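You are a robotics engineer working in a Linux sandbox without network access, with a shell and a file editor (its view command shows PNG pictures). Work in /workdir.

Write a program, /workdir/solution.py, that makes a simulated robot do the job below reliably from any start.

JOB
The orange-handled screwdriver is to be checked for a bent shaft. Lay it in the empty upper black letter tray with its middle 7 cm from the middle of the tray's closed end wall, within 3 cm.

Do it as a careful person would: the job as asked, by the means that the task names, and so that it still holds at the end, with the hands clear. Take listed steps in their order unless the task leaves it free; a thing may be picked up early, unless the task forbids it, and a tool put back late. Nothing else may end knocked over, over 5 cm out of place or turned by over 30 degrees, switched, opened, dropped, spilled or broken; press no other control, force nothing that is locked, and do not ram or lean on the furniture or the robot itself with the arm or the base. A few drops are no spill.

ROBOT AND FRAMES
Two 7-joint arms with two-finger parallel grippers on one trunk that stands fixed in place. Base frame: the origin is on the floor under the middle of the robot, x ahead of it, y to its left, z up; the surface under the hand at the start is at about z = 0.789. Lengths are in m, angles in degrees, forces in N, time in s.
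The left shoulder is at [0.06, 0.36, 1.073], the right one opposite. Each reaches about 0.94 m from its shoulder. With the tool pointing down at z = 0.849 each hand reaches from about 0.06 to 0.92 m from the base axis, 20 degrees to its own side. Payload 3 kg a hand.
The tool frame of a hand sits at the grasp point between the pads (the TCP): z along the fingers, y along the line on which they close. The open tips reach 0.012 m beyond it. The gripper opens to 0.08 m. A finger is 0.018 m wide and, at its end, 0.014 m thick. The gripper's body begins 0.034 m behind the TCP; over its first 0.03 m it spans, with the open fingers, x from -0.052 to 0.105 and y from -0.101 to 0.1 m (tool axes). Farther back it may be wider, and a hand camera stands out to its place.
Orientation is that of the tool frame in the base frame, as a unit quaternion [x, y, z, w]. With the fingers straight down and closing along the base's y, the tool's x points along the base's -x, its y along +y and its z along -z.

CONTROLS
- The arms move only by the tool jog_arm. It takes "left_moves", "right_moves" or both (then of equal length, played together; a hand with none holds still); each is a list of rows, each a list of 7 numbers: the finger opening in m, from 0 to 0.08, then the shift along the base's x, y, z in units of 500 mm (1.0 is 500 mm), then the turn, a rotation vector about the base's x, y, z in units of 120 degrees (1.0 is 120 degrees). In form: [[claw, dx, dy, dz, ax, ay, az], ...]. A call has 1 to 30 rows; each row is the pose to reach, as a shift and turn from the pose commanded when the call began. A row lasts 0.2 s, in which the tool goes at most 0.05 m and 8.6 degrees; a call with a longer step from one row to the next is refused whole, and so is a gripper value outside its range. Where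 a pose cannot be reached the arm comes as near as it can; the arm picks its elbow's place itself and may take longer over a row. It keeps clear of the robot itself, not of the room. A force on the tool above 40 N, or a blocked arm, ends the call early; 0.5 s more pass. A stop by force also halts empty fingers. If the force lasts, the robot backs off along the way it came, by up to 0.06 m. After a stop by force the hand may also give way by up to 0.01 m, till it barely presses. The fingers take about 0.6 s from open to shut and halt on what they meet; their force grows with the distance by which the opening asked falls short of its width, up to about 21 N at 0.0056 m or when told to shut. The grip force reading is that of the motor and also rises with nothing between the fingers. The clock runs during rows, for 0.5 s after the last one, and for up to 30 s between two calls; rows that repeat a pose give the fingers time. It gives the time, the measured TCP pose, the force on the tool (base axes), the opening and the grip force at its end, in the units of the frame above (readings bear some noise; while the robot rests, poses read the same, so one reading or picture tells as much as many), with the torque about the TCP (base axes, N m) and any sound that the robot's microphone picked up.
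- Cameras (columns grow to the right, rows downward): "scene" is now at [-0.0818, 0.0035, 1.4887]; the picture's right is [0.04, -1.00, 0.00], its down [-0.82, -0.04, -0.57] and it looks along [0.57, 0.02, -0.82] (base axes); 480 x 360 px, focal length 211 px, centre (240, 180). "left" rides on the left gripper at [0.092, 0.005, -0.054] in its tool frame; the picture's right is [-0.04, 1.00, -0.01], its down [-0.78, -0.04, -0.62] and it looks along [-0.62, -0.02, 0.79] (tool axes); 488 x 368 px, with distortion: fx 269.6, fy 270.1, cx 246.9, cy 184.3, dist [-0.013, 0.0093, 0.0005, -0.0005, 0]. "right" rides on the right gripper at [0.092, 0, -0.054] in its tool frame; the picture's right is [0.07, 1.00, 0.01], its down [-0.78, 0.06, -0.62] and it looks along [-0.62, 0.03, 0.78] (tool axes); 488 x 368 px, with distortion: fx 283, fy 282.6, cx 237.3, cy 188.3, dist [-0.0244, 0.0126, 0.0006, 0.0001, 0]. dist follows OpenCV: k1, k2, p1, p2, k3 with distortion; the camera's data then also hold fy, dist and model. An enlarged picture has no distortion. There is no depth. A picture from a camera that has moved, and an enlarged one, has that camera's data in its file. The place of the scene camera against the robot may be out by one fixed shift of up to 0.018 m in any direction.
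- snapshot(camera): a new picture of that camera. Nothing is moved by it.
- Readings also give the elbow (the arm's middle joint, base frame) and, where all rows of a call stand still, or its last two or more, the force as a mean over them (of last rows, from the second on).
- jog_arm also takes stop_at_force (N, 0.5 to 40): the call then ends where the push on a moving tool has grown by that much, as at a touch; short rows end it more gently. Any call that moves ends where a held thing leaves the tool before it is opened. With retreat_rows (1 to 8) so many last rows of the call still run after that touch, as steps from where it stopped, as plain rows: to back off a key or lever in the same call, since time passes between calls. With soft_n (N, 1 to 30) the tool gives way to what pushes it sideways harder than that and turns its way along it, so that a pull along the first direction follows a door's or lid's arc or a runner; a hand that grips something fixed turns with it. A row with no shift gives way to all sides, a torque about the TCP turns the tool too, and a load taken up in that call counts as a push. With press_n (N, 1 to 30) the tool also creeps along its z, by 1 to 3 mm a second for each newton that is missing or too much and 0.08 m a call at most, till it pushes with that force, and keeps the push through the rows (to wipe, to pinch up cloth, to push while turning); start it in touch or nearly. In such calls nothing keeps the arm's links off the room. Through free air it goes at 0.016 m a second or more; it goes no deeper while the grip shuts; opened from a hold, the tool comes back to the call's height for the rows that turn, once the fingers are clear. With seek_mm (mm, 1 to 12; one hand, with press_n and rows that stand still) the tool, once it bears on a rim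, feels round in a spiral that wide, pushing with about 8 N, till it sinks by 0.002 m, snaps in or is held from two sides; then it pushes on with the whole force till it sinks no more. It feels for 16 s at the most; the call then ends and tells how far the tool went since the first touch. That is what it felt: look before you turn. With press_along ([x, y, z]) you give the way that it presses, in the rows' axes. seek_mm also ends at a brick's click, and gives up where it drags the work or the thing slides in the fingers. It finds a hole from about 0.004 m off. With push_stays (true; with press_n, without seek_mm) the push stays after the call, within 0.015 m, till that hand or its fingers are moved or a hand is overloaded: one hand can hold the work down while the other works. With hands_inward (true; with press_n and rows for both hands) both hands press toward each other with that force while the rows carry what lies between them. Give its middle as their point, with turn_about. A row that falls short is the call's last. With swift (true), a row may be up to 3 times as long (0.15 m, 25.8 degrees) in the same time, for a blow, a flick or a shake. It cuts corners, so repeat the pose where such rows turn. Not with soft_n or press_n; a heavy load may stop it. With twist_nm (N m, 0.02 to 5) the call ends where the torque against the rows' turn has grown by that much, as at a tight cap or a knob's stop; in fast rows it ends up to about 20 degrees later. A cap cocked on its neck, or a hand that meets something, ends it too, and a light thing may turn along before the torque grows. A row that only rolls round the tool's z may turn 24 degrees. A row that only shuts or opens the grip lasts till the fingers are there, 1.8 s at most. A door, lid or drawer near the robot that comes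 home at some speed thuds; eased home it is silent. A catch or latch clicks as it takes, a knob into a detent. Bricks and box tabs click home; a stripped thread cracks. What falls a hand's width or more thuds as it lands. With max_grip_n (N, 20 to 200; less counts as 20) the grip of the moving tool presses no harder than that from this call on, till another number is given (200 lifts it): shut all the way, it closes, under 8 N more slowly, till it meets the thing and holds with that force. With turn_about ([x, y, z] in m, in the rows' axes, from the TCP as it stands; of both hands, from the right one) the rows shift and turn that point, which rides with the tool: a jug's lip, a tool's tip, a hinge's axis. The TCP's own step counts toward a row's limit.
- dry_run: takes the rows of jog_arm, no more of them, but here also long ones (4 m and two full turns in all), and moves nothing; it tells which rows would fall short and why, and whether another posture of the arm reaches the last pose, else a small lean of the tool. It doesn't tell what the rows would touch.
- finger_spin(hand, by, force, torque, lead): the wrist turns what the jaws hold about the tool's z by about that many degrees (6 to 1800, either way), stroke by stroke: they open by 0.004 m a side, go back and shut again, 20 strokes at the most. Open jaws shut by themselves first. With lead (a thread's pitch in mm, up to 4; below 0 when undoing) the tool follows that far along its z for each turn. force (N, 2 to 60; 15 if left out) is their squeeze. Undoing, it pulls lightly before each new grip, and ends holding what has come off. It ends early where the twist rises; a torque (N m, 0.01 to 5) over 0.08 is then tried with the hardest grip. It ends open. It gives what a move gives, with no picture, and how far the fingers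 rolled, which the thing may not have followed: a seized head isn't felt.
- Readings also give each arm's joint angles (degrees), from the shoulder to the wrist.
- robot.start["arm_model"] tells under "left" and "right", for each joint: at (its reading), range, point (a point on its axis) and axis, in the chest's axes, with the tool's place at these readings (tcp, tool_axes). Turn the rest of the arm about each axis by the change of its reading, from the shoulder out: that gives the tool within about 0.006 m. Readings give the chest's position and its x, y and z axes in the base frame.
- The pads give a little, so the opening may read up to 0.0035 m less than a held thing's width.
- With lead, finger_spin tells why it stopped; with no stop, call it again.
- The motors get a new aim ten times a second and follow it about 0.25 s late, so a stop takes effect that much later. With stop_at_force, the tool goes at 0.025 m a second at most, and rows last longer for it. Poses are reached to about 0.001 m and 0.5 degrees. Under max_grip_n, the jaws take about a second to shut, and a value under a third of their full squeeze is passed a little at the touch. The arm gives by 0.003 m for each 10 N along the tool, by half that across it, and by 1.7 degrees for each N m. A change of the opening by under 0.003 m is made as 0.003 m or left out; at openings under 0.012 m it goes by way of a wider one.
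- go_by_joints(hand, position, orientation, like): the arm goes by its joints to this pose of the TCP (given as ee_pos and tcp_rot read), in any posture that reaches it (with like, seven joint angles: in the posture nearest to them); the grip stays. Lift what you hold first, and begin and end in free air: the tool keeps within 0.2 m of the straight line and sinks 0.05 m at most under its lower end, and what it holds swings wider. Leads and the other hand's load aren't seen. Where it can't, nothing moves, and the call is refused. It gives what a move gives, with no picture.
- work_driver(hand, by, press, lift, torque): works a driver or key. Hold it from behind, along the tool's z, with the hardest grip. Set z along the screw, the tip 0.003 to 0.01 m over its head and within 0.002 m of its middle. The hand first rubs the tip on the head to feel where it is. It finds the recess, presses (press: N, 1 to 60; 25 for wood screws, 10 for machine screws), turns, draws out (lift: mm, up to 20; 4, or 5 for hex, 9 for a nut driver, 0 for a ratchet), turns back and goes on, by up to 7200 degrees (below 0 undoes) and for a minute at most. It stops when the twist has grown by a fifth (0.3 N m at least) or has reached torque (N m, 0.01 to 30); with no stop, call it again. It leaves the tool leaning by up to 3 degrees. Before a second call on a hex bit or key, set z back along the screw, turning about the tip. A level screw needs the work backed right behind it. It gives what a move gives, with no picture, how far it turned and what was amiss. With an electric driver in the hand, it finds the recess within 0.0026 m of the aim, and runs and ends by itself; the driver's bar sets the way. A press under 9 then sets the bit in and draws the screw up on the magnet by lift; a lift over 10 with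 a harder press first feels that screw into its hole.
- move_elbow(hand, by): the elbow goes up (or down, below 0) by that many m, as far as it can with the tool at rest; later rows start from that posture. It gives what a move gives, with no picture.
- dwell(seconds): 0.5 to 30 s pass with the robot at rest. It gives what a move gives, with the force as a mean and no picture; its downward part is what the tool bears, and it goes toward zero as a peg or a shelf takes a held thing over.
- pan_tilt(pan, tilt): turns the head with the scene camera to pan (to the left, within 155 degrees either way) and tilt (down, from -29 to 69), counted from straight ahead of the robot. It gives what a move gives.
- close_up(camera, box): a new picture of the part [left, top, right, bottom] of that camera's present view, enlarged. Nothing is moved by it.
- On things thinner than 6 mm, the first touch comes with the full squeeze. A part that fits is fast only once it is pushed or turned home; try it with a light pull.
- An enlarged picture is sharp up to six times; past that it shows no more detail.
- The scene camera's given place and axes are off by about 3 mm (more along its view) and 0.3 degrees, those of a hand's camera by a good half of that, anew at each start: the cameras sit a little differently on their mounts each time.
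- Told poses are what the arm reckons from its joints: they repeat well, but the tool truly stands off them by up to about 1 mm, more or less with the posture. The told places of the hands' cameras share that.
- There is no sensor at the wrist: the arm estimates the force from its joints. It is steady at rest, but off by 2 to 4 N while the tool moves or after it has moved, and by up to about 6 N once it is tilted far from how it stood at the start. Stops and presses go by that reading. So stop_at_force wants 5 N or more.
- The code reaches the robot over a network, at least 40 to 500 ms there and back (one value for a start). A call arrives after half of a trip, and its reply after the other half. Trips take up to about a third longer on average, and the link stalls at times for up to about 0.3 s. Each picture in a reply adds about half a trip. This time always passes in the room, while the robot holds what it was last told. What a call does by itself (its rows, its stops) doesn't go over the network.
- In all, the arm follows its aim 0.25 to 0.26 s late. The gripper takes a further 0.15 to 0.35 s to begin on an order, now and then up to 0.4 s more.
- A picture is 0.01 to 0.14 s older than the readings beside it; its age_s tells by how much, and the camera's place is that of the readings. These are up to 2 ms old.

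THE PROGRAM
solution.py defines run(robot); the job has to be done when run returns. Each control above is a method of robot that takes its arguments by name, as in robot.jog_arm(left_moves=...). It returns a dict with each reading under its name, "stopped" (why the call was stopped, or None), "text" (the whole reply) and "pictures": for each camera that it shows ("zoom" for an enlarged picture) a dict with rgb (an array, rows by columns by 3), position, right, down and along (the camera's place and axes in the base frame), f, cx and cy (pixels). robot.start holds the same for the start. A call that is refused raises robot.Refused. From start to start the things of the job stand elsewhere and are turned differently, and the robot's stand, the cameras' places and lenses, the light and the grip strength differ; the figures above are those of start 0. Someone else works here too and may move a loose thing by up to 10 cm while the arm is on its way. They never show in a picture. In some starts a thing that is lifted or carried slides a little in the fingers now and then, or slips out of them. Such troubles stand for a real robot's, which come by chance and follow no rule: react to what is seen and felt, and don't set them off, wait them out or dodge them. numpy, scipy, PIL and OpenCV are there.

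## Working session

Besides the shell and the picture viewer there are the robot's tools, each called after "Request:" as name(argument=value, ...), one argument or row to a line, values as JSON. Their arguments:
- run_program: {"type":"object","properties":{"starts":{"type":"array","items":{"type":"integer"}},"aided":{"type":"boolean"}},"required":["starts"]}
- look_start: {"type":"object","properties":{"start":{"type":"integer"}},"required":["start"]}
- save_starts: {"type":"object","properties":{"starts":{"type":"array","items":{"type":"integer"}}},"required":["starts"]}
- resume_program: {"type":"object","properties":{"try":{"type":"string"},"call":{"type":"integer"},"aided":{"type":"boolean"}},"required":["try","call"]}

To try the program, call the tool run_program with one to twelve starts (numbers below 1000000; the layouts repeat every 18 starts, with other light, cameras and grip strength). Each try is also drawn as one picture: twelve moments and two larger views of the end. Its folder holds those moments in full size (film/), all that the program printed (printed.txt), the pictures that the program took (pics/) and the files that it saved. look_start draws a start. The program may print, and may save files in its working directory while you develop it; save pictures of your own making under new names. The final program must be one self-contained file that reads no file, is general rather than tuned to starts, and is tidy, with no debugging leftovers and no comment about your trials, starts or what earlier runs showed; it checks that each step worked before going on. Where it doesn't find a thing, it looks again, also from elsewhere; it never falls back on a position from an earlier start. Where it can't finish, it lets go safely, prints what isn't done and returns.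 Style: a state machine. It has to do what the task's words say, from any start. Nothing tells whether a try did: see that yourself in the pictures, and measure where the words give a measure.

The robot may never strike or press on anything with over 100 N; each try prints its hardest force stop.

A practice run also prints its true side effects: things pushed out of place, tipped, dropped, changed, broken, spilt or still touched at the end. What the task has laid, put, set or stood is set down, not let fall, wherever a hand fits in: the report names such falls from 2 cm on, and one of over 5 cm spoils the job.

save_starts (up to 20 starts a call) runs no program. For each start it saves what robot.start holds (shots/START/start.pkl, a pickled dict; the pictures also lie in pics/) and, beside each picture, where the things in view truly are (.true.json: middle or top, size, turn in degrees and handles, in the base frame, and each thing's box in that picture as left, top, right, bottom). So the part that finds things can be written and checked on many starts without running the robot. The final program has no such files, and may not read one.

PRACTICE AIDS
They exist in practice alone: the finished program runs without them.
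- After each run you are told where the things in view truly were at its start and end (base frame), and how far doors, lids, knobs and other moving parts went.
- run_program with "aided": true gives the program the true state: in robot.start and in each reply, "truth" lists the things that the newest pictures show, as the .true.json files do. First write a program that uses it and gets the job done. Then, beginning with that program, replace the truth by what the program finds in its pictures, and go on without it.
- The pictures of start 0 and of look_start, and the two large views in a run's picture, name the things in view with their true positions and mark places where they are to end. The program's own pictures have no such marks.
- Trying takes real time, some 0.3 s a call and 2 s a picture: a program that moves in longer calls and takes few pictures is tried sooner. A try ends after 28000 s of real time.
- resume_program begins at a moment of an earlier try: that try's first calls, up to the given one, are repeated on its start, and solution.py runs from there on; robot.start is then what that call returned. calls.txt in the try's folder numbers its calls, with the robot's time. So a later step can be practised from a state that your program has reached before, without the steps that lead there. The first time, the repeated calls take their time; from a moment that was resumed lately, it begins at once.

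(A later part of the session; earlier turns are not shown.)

```bash
cd /workdir && cat > dev/p1_base.py <<'E'
"""Lay the orange-handled screwdriver in the upper letter tray, 7 cm from its closed end wall."""
import itertools
from dataclasses import dataclass, replace

import cv2
import numpy as np
from scipy import ndimage, optimize, spatial
from scipy.spatial.transform import Rotation

GOAL_DISTANCE = 0.07
GOAL_TOLERANCE = 0.03


# ---------------------------------------------------------------- geometry

UP = np.array([0.0, 0.0, 1.0])
FINGERS_DOWN = np.diag([-1.0, 1.0, -1.0])


def turn(axis, degrees):
    c, s = np.cos(np.radians(degrees)), np.sin(np.radians(degrees))
    i, j = {"x": (1, 2), "y": (2, 0), "z": (0, 1)}[axis]
    matrix = np.eye(3)
    matrix[[i, i, j, j], [i, j, i, j]] = c, -s, s, c
    return matrix


def unit(vector):
    return vector / (np.linalg.norm(vector, axis=-1, keepdims=True) + 1e-12)


def heading(vector):
    return np.degrees(np.arctan2(vector[1], vector[0]))


@dataclass
class Pose:
    """A frame: its origin p and its axes, the columns of R."""
    p: np.ndarray
    R: np.ndarray

    def __matmul__(self, other):
        return Pose(self.to_base(other.p), self.R @ other.R)

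    def inverse(self):
        return Pose(-self.p @ self.R, self.R.T)

    def to_base(self, points):
        return np.asarray(points) @ self.R.T + self.p

    def to_own(self, points):
        return (np.asarray(points) - self.p) @ self.R

    def shifted(self, shift):
        return replace(self, p=self.p + shift)

    def at_height(self, z):
        return self.shifted((z - self.p[2]) * UP)


def box_distance(points, low, high):
    """Signed distance of points from an axis-parallel box."""
    out = np.maximum(np.asarray(low) - points, points - np.asarray(high))
    return np.linalg.norm(np.maximum(out, 0), axis=-1) + np.minimum(out.max(-1), 0)


def box_skin(low, high, step):
    """Points that cover the faces of a box."""
    ticks = [np.linspace(a, b, int(np.ceil((b - a) / step)) + 1) for a, b in zip(low, high)]
    grid = np.stack(np.meshgrid(*ticks), -1).reshape(-1, 3)
    return grid[(np.isclose(grid, low) | np.isclose(grid, high)).any(1)]

E
cat > dev/p2_things0.py <<'E'

@dataclass
class Trays(Pose):
    length: float
    HALF_WIDTH, INNER_HALF_WIDTH, INNER_END, FLOOR, RIM = 0.3685, 0.35, 0.485, 0.197, 0.375

    @property
    def floor_z(self):
        return self.p[2] + self.FLOOR * self.length

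    @property
    def rim_z(self):
        return self.p[2] + self.RIM * self.length

    @property
    def goal(self):
        return self.to_base([self.INNER_END * self.length - GOAL_DISTANCE, 0, self.FLOOR * self.length])

    def covers(self, point):
        x, y, _ = self.to_own(point) / self.length
        return abs(x) < 0.5 and abs(y) < self.HALF_WIDTH

    def wall_distance(self, points):
        own = self.to_own(points) / self.length
        own[:, 1] = abs(own[:, 1])
        walls = [((-0.5, self.INNER_HALF_WIDTH, -1), (0.5, self.HALF_WIDTH, self.RIM)),
                 ((self.INNER_END, -1, -1), (0.5, self.HALF_WIDTH, self.RIM)),
                 ((0.55, -1, -1), (1.5, self.HALF_WIDTH, 1.0)),
                 ((0.65, -1, -1), (1.5, 0.5, 1.0))]
        return self.length * min(box_distance(own, *wall).min() for wall in walls)

    def ground_distance(self, points):
        own = self.to_own(points) / self.length
        stack = box_distance(own, (-0.5, -self.HALF_WIDTH, -1), (0.5, self.HALF_WIDTH, self.FLOOR))
        return self.length * min(own[:, 2].min(), stack.min())


@dataclass
class Driver(Pose):
    length: float
    PROFILE = np.array([[-.5, .02], [-.486, .054], [-.472, .07], [-.453, .08], [-.36, .081], [-.265, .08], [-.17, .072],
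                        [-.125, .062], [-.09, .059], [-.026, .065], [-.002, .058], [.012, .038], [.016, .014], [.48, .014], [.5, .002]])

    @property
    def radius(self):
        return 0.076 * self.length

    def skin(self):
        x = np.linspace(-0.5, 0.5, 73)
        r = np.interp(x, *self.PROFILE.T)
        rings = [np.c_[x, r * np.cos(a), 0.93 * r * np.sin(a)] for a in np.radians(np.arange(0, 360, 30))]
        return self.to_base(np.vstack(rings) * self.length)

E
cat > dev/p4_arm.py <<'E'

# ---------------------------------------------------------------- the arms

FULLY_OPEN = 0.08
SIDE = {"left": 1, "right": -1}
HAND_BODY = np.vstack([
    box_skin((-0.02, -0.102, -0.066), (0.02, 0.102, -0.034), 0.008),
    box_skin((-0.031, -0.102, -0.115), (0.031, 0.102, -0.066), 0.014),
    box_skin((-0.052, -0.017, -0.08), (-0.03, 0.017, -0.042), 0.01),
    box_skin((-0.045, -0.09, -0.16), (0.045, 0.045, -0.115), 0.02),
    box_skin((-0.013, -0.015, -0.013), (0.013, 0.015, 0.013), 0.008) @ turn("y", -38).T + [0.093, 0, -0.064]])
FINGER = np.vstack([box_skin((-0.009, 0, -0.005), (0.009, 0.014, 0.012), 0.006),
                    box_skin((-0.0105, 0.012, -0.034), (0.0105, 0.026, -0.014), 0.008)])


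def finger_points(opening):
    finger = FINGER + [0, opening / 2, 0]
    return np.vstack([finger, finger * [1, -1, 1]])


class Blocked(Exception):
    """A move through what should be free air did not arrive."""


class Arm:
    """One arm, moved along straight lines with the wrist kept within its range."""

    def __init__(self, robot, name):
        self.robot, self.name = robot, name
        self.reading = robot.start
        self.aim = self.pose
        self.opening = FULLY_OPEN
        self.shoulder = np.array([0.06, 0.36 * SIDE[name], 1.073])

    @property
    def pose(self):
        return Pose(np.array(self.reading[self.name + "_ee_pos"]),
                    Rotation.from_quat(self.reading[self.name + "_tcp_rot"]).as_matrix())

    @property
    def width(self):
        return self.reading[self.name + "_grip_width"]

    def yaw_and_lean(self, R):
        """Splits an orientation into a turn about the vertical, within the wrist's range, and a lean."""
        lean = unit(np.cross(-UP, R[:, 2])) * np.arccos(np.clip(-R[2, 2], -1, 1))
        yaw = heading(-Rotation.from_rotvec(-lean).apply(R[:, 0]))
        middle = -85 * SIDE[self.name]
        return (yaw - middle + 180) % 360 - 180 + middle, lean

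    def strain(self, tool):
        """0 for a comfortable tool pose, 1 at the end of the elbow's or the wrist's range."""
        z = tool.R[:, 2]
        out = tool.p - 0.207 * z - self.shoulder
        stretch = np.linalg.norm(out - 0.088 * unit(out - z * (out @ z)))
        twist = abs(self.yaw_and_lean(tool.R)[0] - heading(out) + 45 * SIDE[self.name])
        return max(0, (stretch - 0.69) / 0.022, (0.33 - stretch) / 0.05, (twist - 150) / 25)

    def rows(self, poses):
        turns = [Rotation.from_matrix(pose.R @ self.aim.R.T).as_rotvec(degrees=True) for pose in poses]
        return [np.r_[self.opening, (pose.p - self.aim.p) / 0.5, by / 120].tolist() for pose, by in zip(poses, turns)]

    def line(self, start, end, step, degrees):
        (yaw0, lean0), (yaw1, lean1) = self.yaw_and_lean(start.R), self.yaw_and_lean(end.R)
        angle = abs(yaw1 - yaw0) + np.degrees(np.linalg.norm(lean1 - lean0))
        count = int(max(np.linalg.norm(end.p - start.p) / step, angle / degrees)) + 1
        return [Pose(start.p + t * (end.p - start.p),
                     Rotation.from_rotvec(lean0 + t * (lean1 - lean0)).as_matrix()
                     @ turn("z", yaw0 + t * (yaw1 - yaw0)) @ FINGERS_DOWN)
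                for t in np.arange(1, count + 1) / count]

    def reaches(self, *targets):
        """Asks the robot whether the arm can pass through these poses."""
        poses = [pose for a, b in zip((self.aim,) + targets, targets) for pose in self.line(a, b, 0.3, 60)]
        try:
            return "fall short" not in self.robot.dry_run(**{self.name + "_moves": self.rows(poses)})["text"]
        except self.robot.Refused:
            return False

    def play(self, poses, **options):
        """Goes through the poses; returns why the robot stopped early, or None."""
        for first in range(0, len(poses), 20):
            part = poses[first:first + 20]
            self.reading = self.robot.jog_arm(**{self.name + "_moves": self.rows(part)}, **options)
            off = self.pose.inverse() @ part[-1]
            short = np.linalg.norm(off.p) > 0.008 or Rotation.from_matrix(off.R).magnitude() > 0.06
            if self.reading["stopped"] or short:
                self.aim = self.pose
                return self.reading["stopped"] or "fell short"
            self.aim = part[-1]
        return None

    def move(self, *targets, step=0.035):
        poses = [pose for a, b in zip((self.aim,) + targets, targets) for pose in self.line(a, b, step, 8)]
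        stopped = self.play(poses)
        if stopped:
            raise Blocked(f"{self.name} arm: {stopped}")

    def feel(self, target, step=0.005, force=7):
        """Moves slowly and stops at a touch; returns whether it met something."""
        return self.play(self.line(self.aim, target, step, 3), stop_at_force=force) is not None

    def set_fingers(self, opening):
        self.opening = float(np.clip(opening, 0, FULLY_OPEN))
        self.play([self.aim] * 4)

E
cat > dev/p5_plan.py <<'E'

# ---------------------------------------------------------------- planning

LEAST_ROOM = 0.007
AMPLE_ROOM = 0.013
FINGERTIP_ALLOWANCE = 0.011
GRIP_DEPTH = 0.005
RELEASE_PLAY = 0.012


@dataclass
class Plan:
    """How to take the screwdriver and where to lay it: the tool's poses and the screwdriver's."""
    arm: Arm
    opening: float
    pick: Pose
    place: Pose
    laid: Driver


def room_for_hand(tool, opening, trays, clutter=None):
    """The hand's least distance from the trays, the desk and the low things on the desk."""
    body, fingers = tool.to_base(HAND_BODY), tool.to_base(finger_points(opening))
    points = np.vstack([body, fingers])
    room = min(trays.wall_distance(points), trays.ground_distance(body),
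               trays.ground_distance(fingers) + FINGERTIP_ALLOWANCE)
    if clutter is not None:
        room = min(room, clutter.distance(points))
    return room


def grip_on(driver, station, reverse, pitch, roll):
    """The tool's pose with the pads on either side of the handle."""
    R = turn("x", roll) @ turn("y", pitch) @ turn("z", 180 * reverse) @ FINGERS_DOWN
    return driver @ Pose(np.array([station * driver.length, 0, 0]) - GRIP_DEPTH * R[:, 2], R)


def laid_in(trays, driver, back, aside, angle):
    """The screwdriver on the upper tray's floor, this far from the goal and turned from the tray's axis."""
    return Driver(trays.goal + trays.R @ [-back, aside, driver.radius], trays.R @ turn("z", angle), driver.length)


def lays(trays, driver, interim):
    """Ways to lie in the tray, each with its cost: aslant, as it fits neither along nor well across."""
    if interim:
        ways = itertools.product((0.08, 0.13), (-0.015, 0, 0.015), (35, 50, 65, -35, -50, -65))
    else:
        ways = itertools.product((0, 0.005, 0.01), (0,), (50, 55, 60, 65, -50, -55, -60, -65))
    found = []
    for back, aside, angle in ways:
        laid = laid_in(trays, driver, back, aside, angle)
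        room = trays.wall_distance(laid.skin())
        if room > LEAST_ROOM:
            found.append((tightness(room) + (0 if interim else 30 * back), laid, -8 * np.sign(angle)))
    return found


def tightness(room):
    """0 with ample room, 1 with the least that will do."""
    return max(0, (AMPLE_ROOM - room) / (AMPLE_ROOM - LEAST_ROOM))


def cheapest(options, rate):
    """The best of (cost, ...) options after adding the tightness that rate gives; None if all are too tight."""
    best = None
    for cost, *rest in sorted(options, key=lambda option: option[0]):
        if best and cost >= best[0]:
            break
        tight = tightness(rate(*rest))
        if tight <= 1 and (not best or cost + tight < best[0]):
            best = (cost + tight, *rest)
    return best


def plan_transfer(arms, trays, driver, clutter, interim=False):
    """The roomiest way for one hand to take the screwdriver and lay it in the tray, or None."""
    ways = lays(trays, driver, interim)
    thick = 2.15 * driver.radius
    pitches = (0, -10, 10, -20, 20, -30, 30, -40, 40) if interim else (0, 5, -5, 10, -10, 15, -15)
    plans = []
    for arm, reverse, pitch, station in itertools.product(arms, (0, 1), pitches, (-0.25, -0.33)):
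        picks = []
        for roll, play in itertools.product((0, 8, -8), (0.026, 0.012)):
            tool = grip_on(driver, station, reverse, pitch, roll)
            if arm.strain(tool) < 1:
                picks.append((0.5 * arm.strain(tool) + 0.02 * abs(roll) + 20 * (0.026 - play), tool, thick + play))
        pick = cheapest(picks, lambda tool, opening: room_for_hand(tool, opening, trays, clutter))
        if not pick:
            continue
        places = []
        for cost, laid, roll in ways:
            tool = grip_on(laid, station, reverse, pitch, roll)
            if arm.strain(tool) < 1:
                places.append((cost + 0.5 * arm.strain(tool), tool, laid))
        place = cheapest(places, lambda tool, laid: room_for_hand(tool, thick + RELEASE_PLAY, trays))
        if place:
            swing = abs(arm.yaw_and_lean(pick[1].R)[0] - arm.yaw_and_lean(place[1].R)[0])
            cost = (pick[0] + place[0] + 0.01 * abs(pitch) + 0.002 * swing + 0.15 * reverse
                    + 6 * abs(station + 0.25) + 0.5 * arms.index(arm))
            plans.append((cost, Plan(arm, pick[2], pick[1], place[1], place[2])))
    high = trays.rim_z + 0.05
    for _, plan in sorted(plans, key=lambda option: option[0])[:12]:
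        if plan.arm.reaches(plan.pick.at_height(high), plan.pick, plan.pick.at_height(high),
                            plan.place.at_height(high), plan.place):
            return plan
    return None


def plan_nudge(arms, trays, driver, clutter):
    """How to push the handle away from the trays' side with the fingertips: arm, opening, first and last pose."""
    handle = driver.to_base([-0.27 * driver.length, 0, 0])
    aside = trays.to_own(handle)[1]
    away = trays.R[:, 1] * np.sign(aside)
    travel = 0.128 - (abs(aside) - trays.HALF_WIDTH * trays.length)
    if trays.covers(handle) or travel < 0.005:
        return None
    surface = spatial.cKDTree(driver.skin())
    best = None
    for lean, height, (opening, finger), station in itertools.product(
            (0, 10, 18, 25, 32), (0.007, 0.013), ((0.02, 0), (0.08, 0.047), (0.08, -0.047)), (-0.27, -0.34, -0.2)):
        R = turn("z", heading(away)) @ turn("y", lean) @ turn("z", 180) @ FINGERS_DOWN
        touch = driver.to_base([station * driver.length, 0, 0]) - finger * R[:, 1]
        tool = Pose(touch, R)
        tool = tool.shifted(UP * (trays.p[2] + height - tool.to_base(finger_points(opening))[:, 2].min()))
        tool = tool.shifted(-away * driver.radius)
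        while surface.query(tool.to_base(np.vstack([HAND_BODY, finger_points(opening)])),
                            distance_upper_bound=0.01)[0].min() < 0.005:
            tool = tool.shifted(-away * 0.001)
        room = room_for_hand(tool, opening, trays, clutter)
        cost = tightness(room) + 0.02 * lean + 10 * height + 4 * abs(finger) + 4 * abs(station + 0.27)
        arm = min(arms, key=lambda arm: arm.strain(tool))
        if room > 0.003 and arm.strain(tool) < 1 and (not best or cost < best[0]):
            upright = turn("z", heading(away) + 180) @ FINGERS_DOWN
            end = Pose(touch + away * (travel - 1.07 * driver.radius - 0.009), upright)
            best = (cost, arm, opening, tool, end.at_height(trays.p[2] + height + 0.012))
            print('nudge', lean, height, opening, finger, station, round(room, 4))
    return best and best[1:]

E
cat > dev/proto.py <<'E'

import pickle, time
def camera_pose(robot, name, eye, target):
    c = robot.start['pictures'][name]
    tool = Pose(np.array(robot.start[name+'_ee_pos']), Rotation.from_quat(robot.start[name+'_tcp_rot']).as_matrix())
    mount = tool.inverse() @ Pose(c['position'], Rotation.from_matrix(np.c_[c['right'], c['down'], c['along']]).as_matrix())
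    along = unit(target - eye); right = unit(np.cross(UP, along))
    return Pose(eye, np.c_[right, np.cross(along, right), along]) @ mount.inverse()

class Spy:
    def __init__(s, r):
        s.r = r; s.start = r.start; s.Refused = r.Refused; s.T = {}; s.pics = []; s.tag = ''; s.last = r.start; s.prev={}; s.note(r.start, 'start')
    def note(s, rep, n):
        if 'clock' in rep: s.last = rep
        for t in rep.get('truth', []):
            s.T[t['name']] = t
            if t['name'] in ('cross screwdriver','upper letter tray','keyboard'):
                k = (t['centre'], t['yaw'], t['tilt'])
                if s.prev.get(t['name']) != k:
                    L=s.last; tool=Pose(np.array(L['right_ee_pos']), Rotation.from_quat(L['right_tcp_rot']).as_matrix())
                    print('  T', L['clock'], s.tag, n, t['name'][:11], *k, *( [(tool.to_own([t['centre'],t['handles'][0]])*1000).round().astype(int).tolist(), L['right_grip_width']] if 'handles' in t else []))
                s.prev[t['name']] = k
        if rep.get('stopped'): print('  STOP', s.tag, rep['stopped'], rep.get('right_force'))
        for l in rep['text'].split('\n'):
            if 'sound' in l or 'hear' in l or 'thud' in l: print('  SND', l)
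    def __getattr__(s, n):
        def f(**k):
            rep = getattr(s.r, n)(**k); s.note(rep, n)
            for c in rep['pictures'].values():
                s.pics.append(dict(c, tag=s.tag, camera=k.get('camera'), truth=dict(s.T), reading={a: b for a, b in s.last.items() if a not in ('pictures', 'truth', 'text','arm_model')}))
            return rep
        return f

def run(robot):
    robot = Spy(robot)
    try: job(robot)
    finally: pickle.dump(robot.pics, open('pics.pkl', 'wb'))

def job(robot):
    R, Lf = Arm(robot, 'right'), Arm(robot, 'left')
    def truth():
        a, b = robot.T['cross screwdriver'], robot.T['upper letter tray']
        return (Trays(np.array([*b['centre'][:2], b['foot_top_z'][0] - b['size'][2]]), turn('z', b['yaw']), b['size'][0]),
                Driver(np.array(a['centre']), turn('z', heading(np.array(a['centre'])-a['handles'][0])), a['size'][0]))
    def pic(tag, cam, P=None, w=None):
        robot.tag = tag
        if P is None: return robot.close_up(camera=cam, box=[0, 0, 480, 360] if cam == 'scene' else [0, 0, 488, 368])['pictures']['zoom']
        d = P - sc['position']; z = d @ sc['along']; u = np.array([sc['cx'] + sc['f'] * (d @ sc['right']) / z, sc['cy'] + sc['f'] * (d @ sc['down']) / z]); w = w * sc['f'] / z
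        robot.close_up(camera='scene', box=[int(u[0] - w), int(u[1] - .75 * w), int(u[0] + w), int(u[1] + .75 * w)])
    trays, drv = truth()
    robot.pan_tilt(pan=0, tilt=46)
    c = trays.p + 0.06 * UP
    Lf.move(camera_pose(robot, 'left', trays.to_base([-0.2, 0.33, 0.40]), c))
    R.move(camera_pose(robot, 'right', trays.to_base([-0.22, -0.42, 0.42]), c))
    sc = pic('wide', 'scene'); pic('area', 'scene', np.array([0.65, 0, 0.78]), 0.5); pic('stray', 'scene', c, 0.26); pic('ssd', 'scene', drv.p, 0.18)
    pic('l1', 'left'); pic('r1', 'right')
    R.move(camera_pose(robot, 'right', trays.to_base([0.12, -0.30, 0.40]), c)); pic('r2', 'right')
    for attempt in range(6):
        trays, drv = truth()
        t0 = time.process_time(); plan = plan_transfer([R], trays, drv, None); print('plan time', time.process_time() - t0)
        high = trays.rim_z + 0.05
        if not plan:
            n = plan_nudge([R], trays, drv, None)
            if not n:
                plan = plan_transfer([R], trays, drv, None, True)
                print('interim', plan is not None)
                if not plan: return
            else:
                _, op, a, b = n; robot.tag = 'nudge'
                pre = a.shifted(-0.05 * a.R[:, 2]); R.opening = op
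                R.move(pre.at_height(high)); pic('nudge0', 'right')
                if np.linalg.norm(truth()[1].p - drv.p) > 0.003: continue
                R.move(pre); R.feel(a); pic('nudge1', 'scene', drv.p, 0.18); R.feel(b, 0.004, 12); R.move(R.aim.at_height(high)); pic('nudge2', 'right'); robot.dwell(seconds=1)
                continue
        g = drv.inverse() @ plan.pick; print('pick', g.p.round(3), g.R[:, 2].round(2), 'yaw %.0f -> %.0f' % (R.yaw_and_lean(plan.pick.R)[0], R.yaw_and_lean(plan.place.R)[0]), 'back %.3f' % np.linalg.norm((plan.laid.p - trays.goal)[:2]))
        R.opening = 0.08; robot.tag = 'go'
        R.move(plan.pick.at_height(high)); pic('hover', 'right')
        if np.linalg.norm(truth()[1].p - drv.p) > 0.003: continue
        R.move(plan.pick.shifted(0.05 * UP)); pic('low', 'right')
        if np.linalg.norm(truth()[1].p - drv.p) > 0.003: R.move(R.aim.at_height(high)); pic('area', 'scene', np.array([0.65, 0, 0.78]), 0.5); continue
        R.opening = plan.opening
        R.feel(plan.pick); R.set_fingers(0); pic('gripped', 'right'); print('width', R.width, 2 * drv.radius)
        try:
            robot.tag = 'lift'; R.move(R.aim.at_height(high), step=0.02); pic('lifted', 'right')
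            if R.width < 0.01: raise Blocked('empty')
            robot.tag = 'carry'; R.move(plan.place.at_height(high), step=0.025); pic('over', 'right'); pic('overl', 'left'); pic('overs', 'scene', trays.goal, 0.26)
            if R.width < 0.01: raise Blocked('empty')
        except Blocked as e:
            print(e); R.set_fingers(0.08); R.move(R.aim.at_height(high + 0.1)); pic('lost', 'right'); pic('lostl', 'left'); pic('area', 'scene', np.array([0.65, 0, 0.78]), 0.5); continue
        robot.tag = 'lower'
        if not R.feel(plan.place.shifted(0.006 * UP)): R.feel(plan.place.shifted(-0.004 * UP), 0.001, 6)
        print('dz', round(R.pose.p[2] - plan.place.p[2], 4), R.reading['right_force'])
        robot.tag = 'open'; R.set_fingers(2.15 * drv.radius + RELEASE_PLAY)
        robot.tag = 'up'; R.move(R.aim.shifted(-0.03 * R.aim.R[:, 2]), step=0.01); R.opening = 0.08; R.move(R.aim.at_height(high + 0.05)); pic('done', 'right'); pic('donel', 'left'); pic('dones', 'scene', trays.goal, 0.26)
        robot.dwell(seconds=1)
        trays, drv = truth(); err = trays.R.T @ (drv.p - trays.goal); print('ERR', err.round(3))
        if np.linalg.norm(err[:2]) < 0.02: return
E
cat dev/p1_base.py dev/p2_things0.py dev/p4_arm.py dev/p5_plan.py dev/proto.py > solution.py
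```

```text
(no output)
```

Request:
run_program(
  starts=[1],
  aided=true,
)

```text
start 1: the program ran to its end; ended at 53 s after 44 calls; force stops 0; side effects: none; picture: runs/005_start1/film.png
truly, at the start (base frame, m): cross screwdriver middle [0.516, 0.021, 0.797], turned 12.0 degrees; upper letter tray inside top [0.576, 0.191, 0.846], turned 5.0 degrees; upper letter tray middle [0.576, 0.191, 0.874], turned 5.0 degrees; lower letter tray middle [0.576, 0.191, 0.812], turned 5.0 degrees; order form middle [0.576, 0.191, 0.784], its own corners [[0.737, 0.094, 0.784], [0.72, 0.311, 0.784], [0.414, 0.287, 0.784], [0.431, 0.07, 0.784]], 100% lying open; keyboard middle [0.614, -0.429, 0.794], turned -87.0 degrees; HDMI cable box middle [0.831, 0.229, 0.915], turned 95.0 degrees; HDMI cable box middle [0.861, 0.232, 0.915], turned 95.0 degrees; prepaid card middle [0.809, 0.049, 0.781], turned 48.0 degrees; cable display middle [0.9, 0.233, 0.936], turned 95.0 degrees; HDMI cable box middle [0.891, 0.235, 0.915], turned 95.0 degrees; payment leaflet middle [0.9, -0.24, 0.781], its own corners [[1.076, -0.307, 0.781], [1.022, -0.097, 0.781], [0.724, -0.174, 0.781], [0.779, -0.384, 0.781]], 100% lying open
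truly, at the end (base frame, m): cross screwdriver middle [0.66, 0.199, 0.862], turned 60.0 degrees; upper letter tray inside top [0.576, 0.191, 0.846], turned 5.0 degrees; upper letter tray middle [0.576, 0.191, 0.874], turned 5.0 degrees; lower letter tray middle [0.576, 0.191, 0.812], turned 5.0 degrees; order form middle [0.576, 0.191, 0.784], its own corners [[0.737, 0.094, 0.784], [0.72, 0.311, 0.784], [0.414, 0.287, 0.784], [0.431, 0.07, 0.784]], 100% lying open; cable display middle [0.9, 0.233, 0.936], turned 95.0 degrees; prepaid card middle [0.809, 0.049, 0.781], turned 48.0 degrees; HDMI cable box middle [0.92, 0.237, 0.915], turned 95.0 degrees; HDMI cable box middle [0.95, 0.24, 0.915], turned 95.0 degrees; top-up card middle [0.882, 0.007, 0.781], turned 111.0 degrees; HDMI cable box middle [0.98, 0.243, 0.915], turned 95.0 degrees
  T 0.0  start cross screw [0.516, 0.021, 0.797] 12.0 0 [[50, 197, 260], [108, 184, 261]] 0.08
  T 0.0  start upper lette [0.576, 0.191, 0.874] 5.0 0
  T 0.0  start keyboard [0.614, -0.429, 0.794] -87.0 0
plan time 0.13131590999999998
nudge 18 0.007 0.08 -0.047 -0.34 0.0073
nudge 18 0.013 0.08 -0.047 -0.34 0.0093
  T 22.4 nudge1 jog_arm cross screw [0.523, -0.009, 0.797] 45.0 22 [[-26, -124, 8], [12, -78, 9]] 0.08
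  T 23.2 nudge1 jog_arm cross screw [0.523, -0.011, 0.797] 47.0 22 [[-28, -124, 8], [11, -79, 9]] 0.08
plan time 0.2824242480000001
pick [-0.053 -0.001  0.005] [-0.09  0.14 -0.99] yaw 47 -> 60 back 0.005
  T 34.6 low jog_arm cross screw [0.523, -0.011, 0.797] 46.0 22 [[-53, 0, 0], [5, 0, 6]] 0.0336
width 0.0336 0.032528
  T 36.8 lift jog_arm cross screw [0.523, -0.011, 0.949] 46.0 22 [[-54, 0, 1], [6, 0, 6]] 0.0336
  STOP lower stopped in row 11 (right hand): the force on the tool changed by as much as was asked; the commanded pose now lies on the row's line, as far along as the tool got [0.6, 0.7, 0.7]
dz -0.0004 [0.6, 0.7, 0.7]
  T 51.4 up jog_arm cross screw [0.66, 0.199, 0.862] 60.0 0 [[-62, 16, 138], [-3, 17, 144]] 0.08
ERR [-0.006  0.001  0.016]
```

View /workdir/runs/005_start1/film.png

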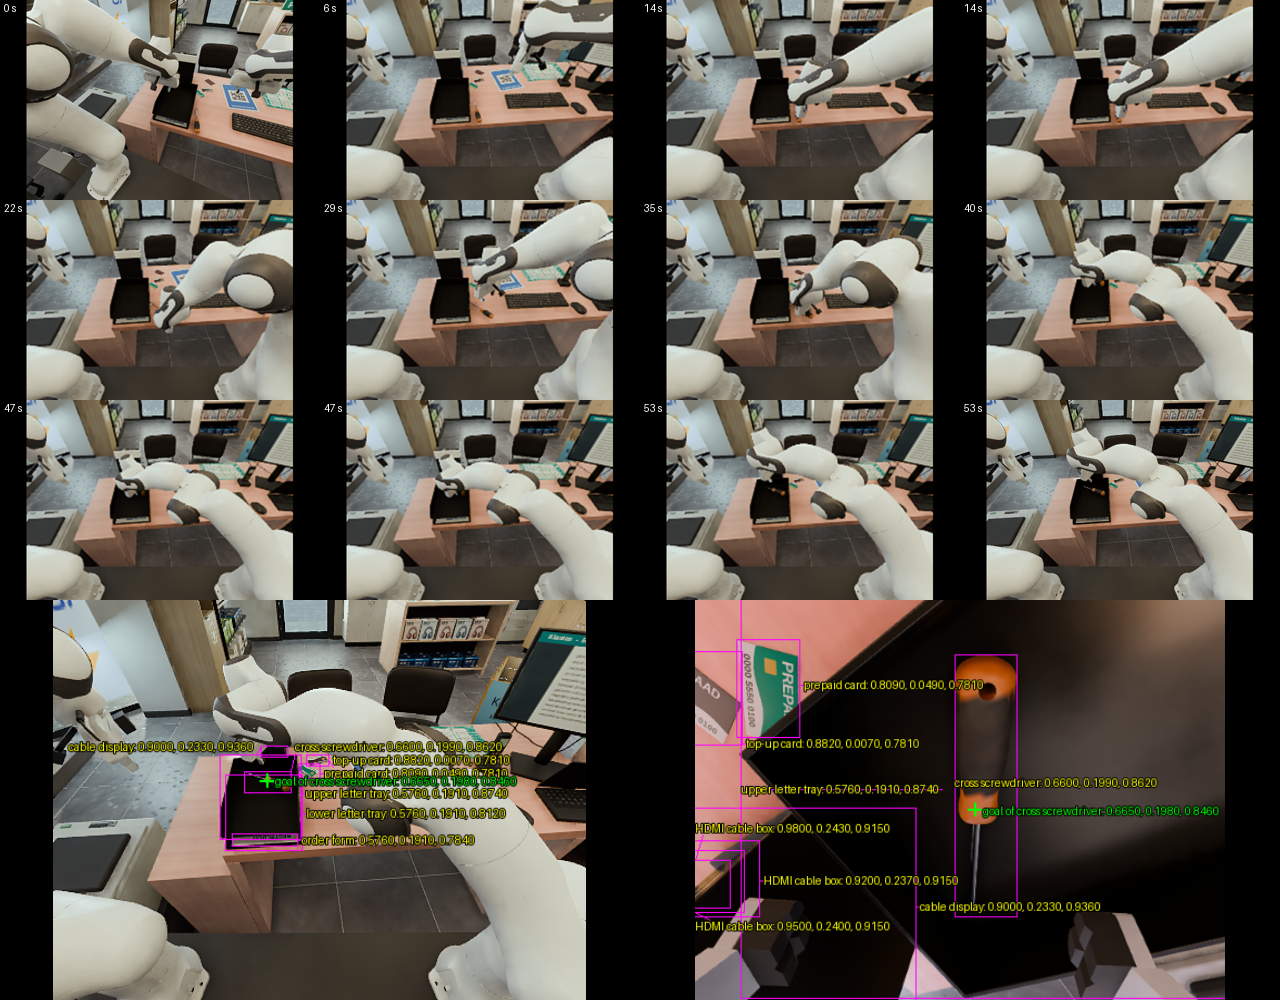

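```bash
cd /workdir && cat > dev/quiet.py <<'E'

import builtins
_log = open('log.txt', 'w')
def print(*a, **k):
    builtins.print(*a, **k, file=_log, flush=True)
E
cat dev/p1_base.py dev/p2_things0.py dev/p4_arm.py dev/p5_plan.py dev/proto.py dev/quiet.py > solution.py
```

```text
(no output)
```

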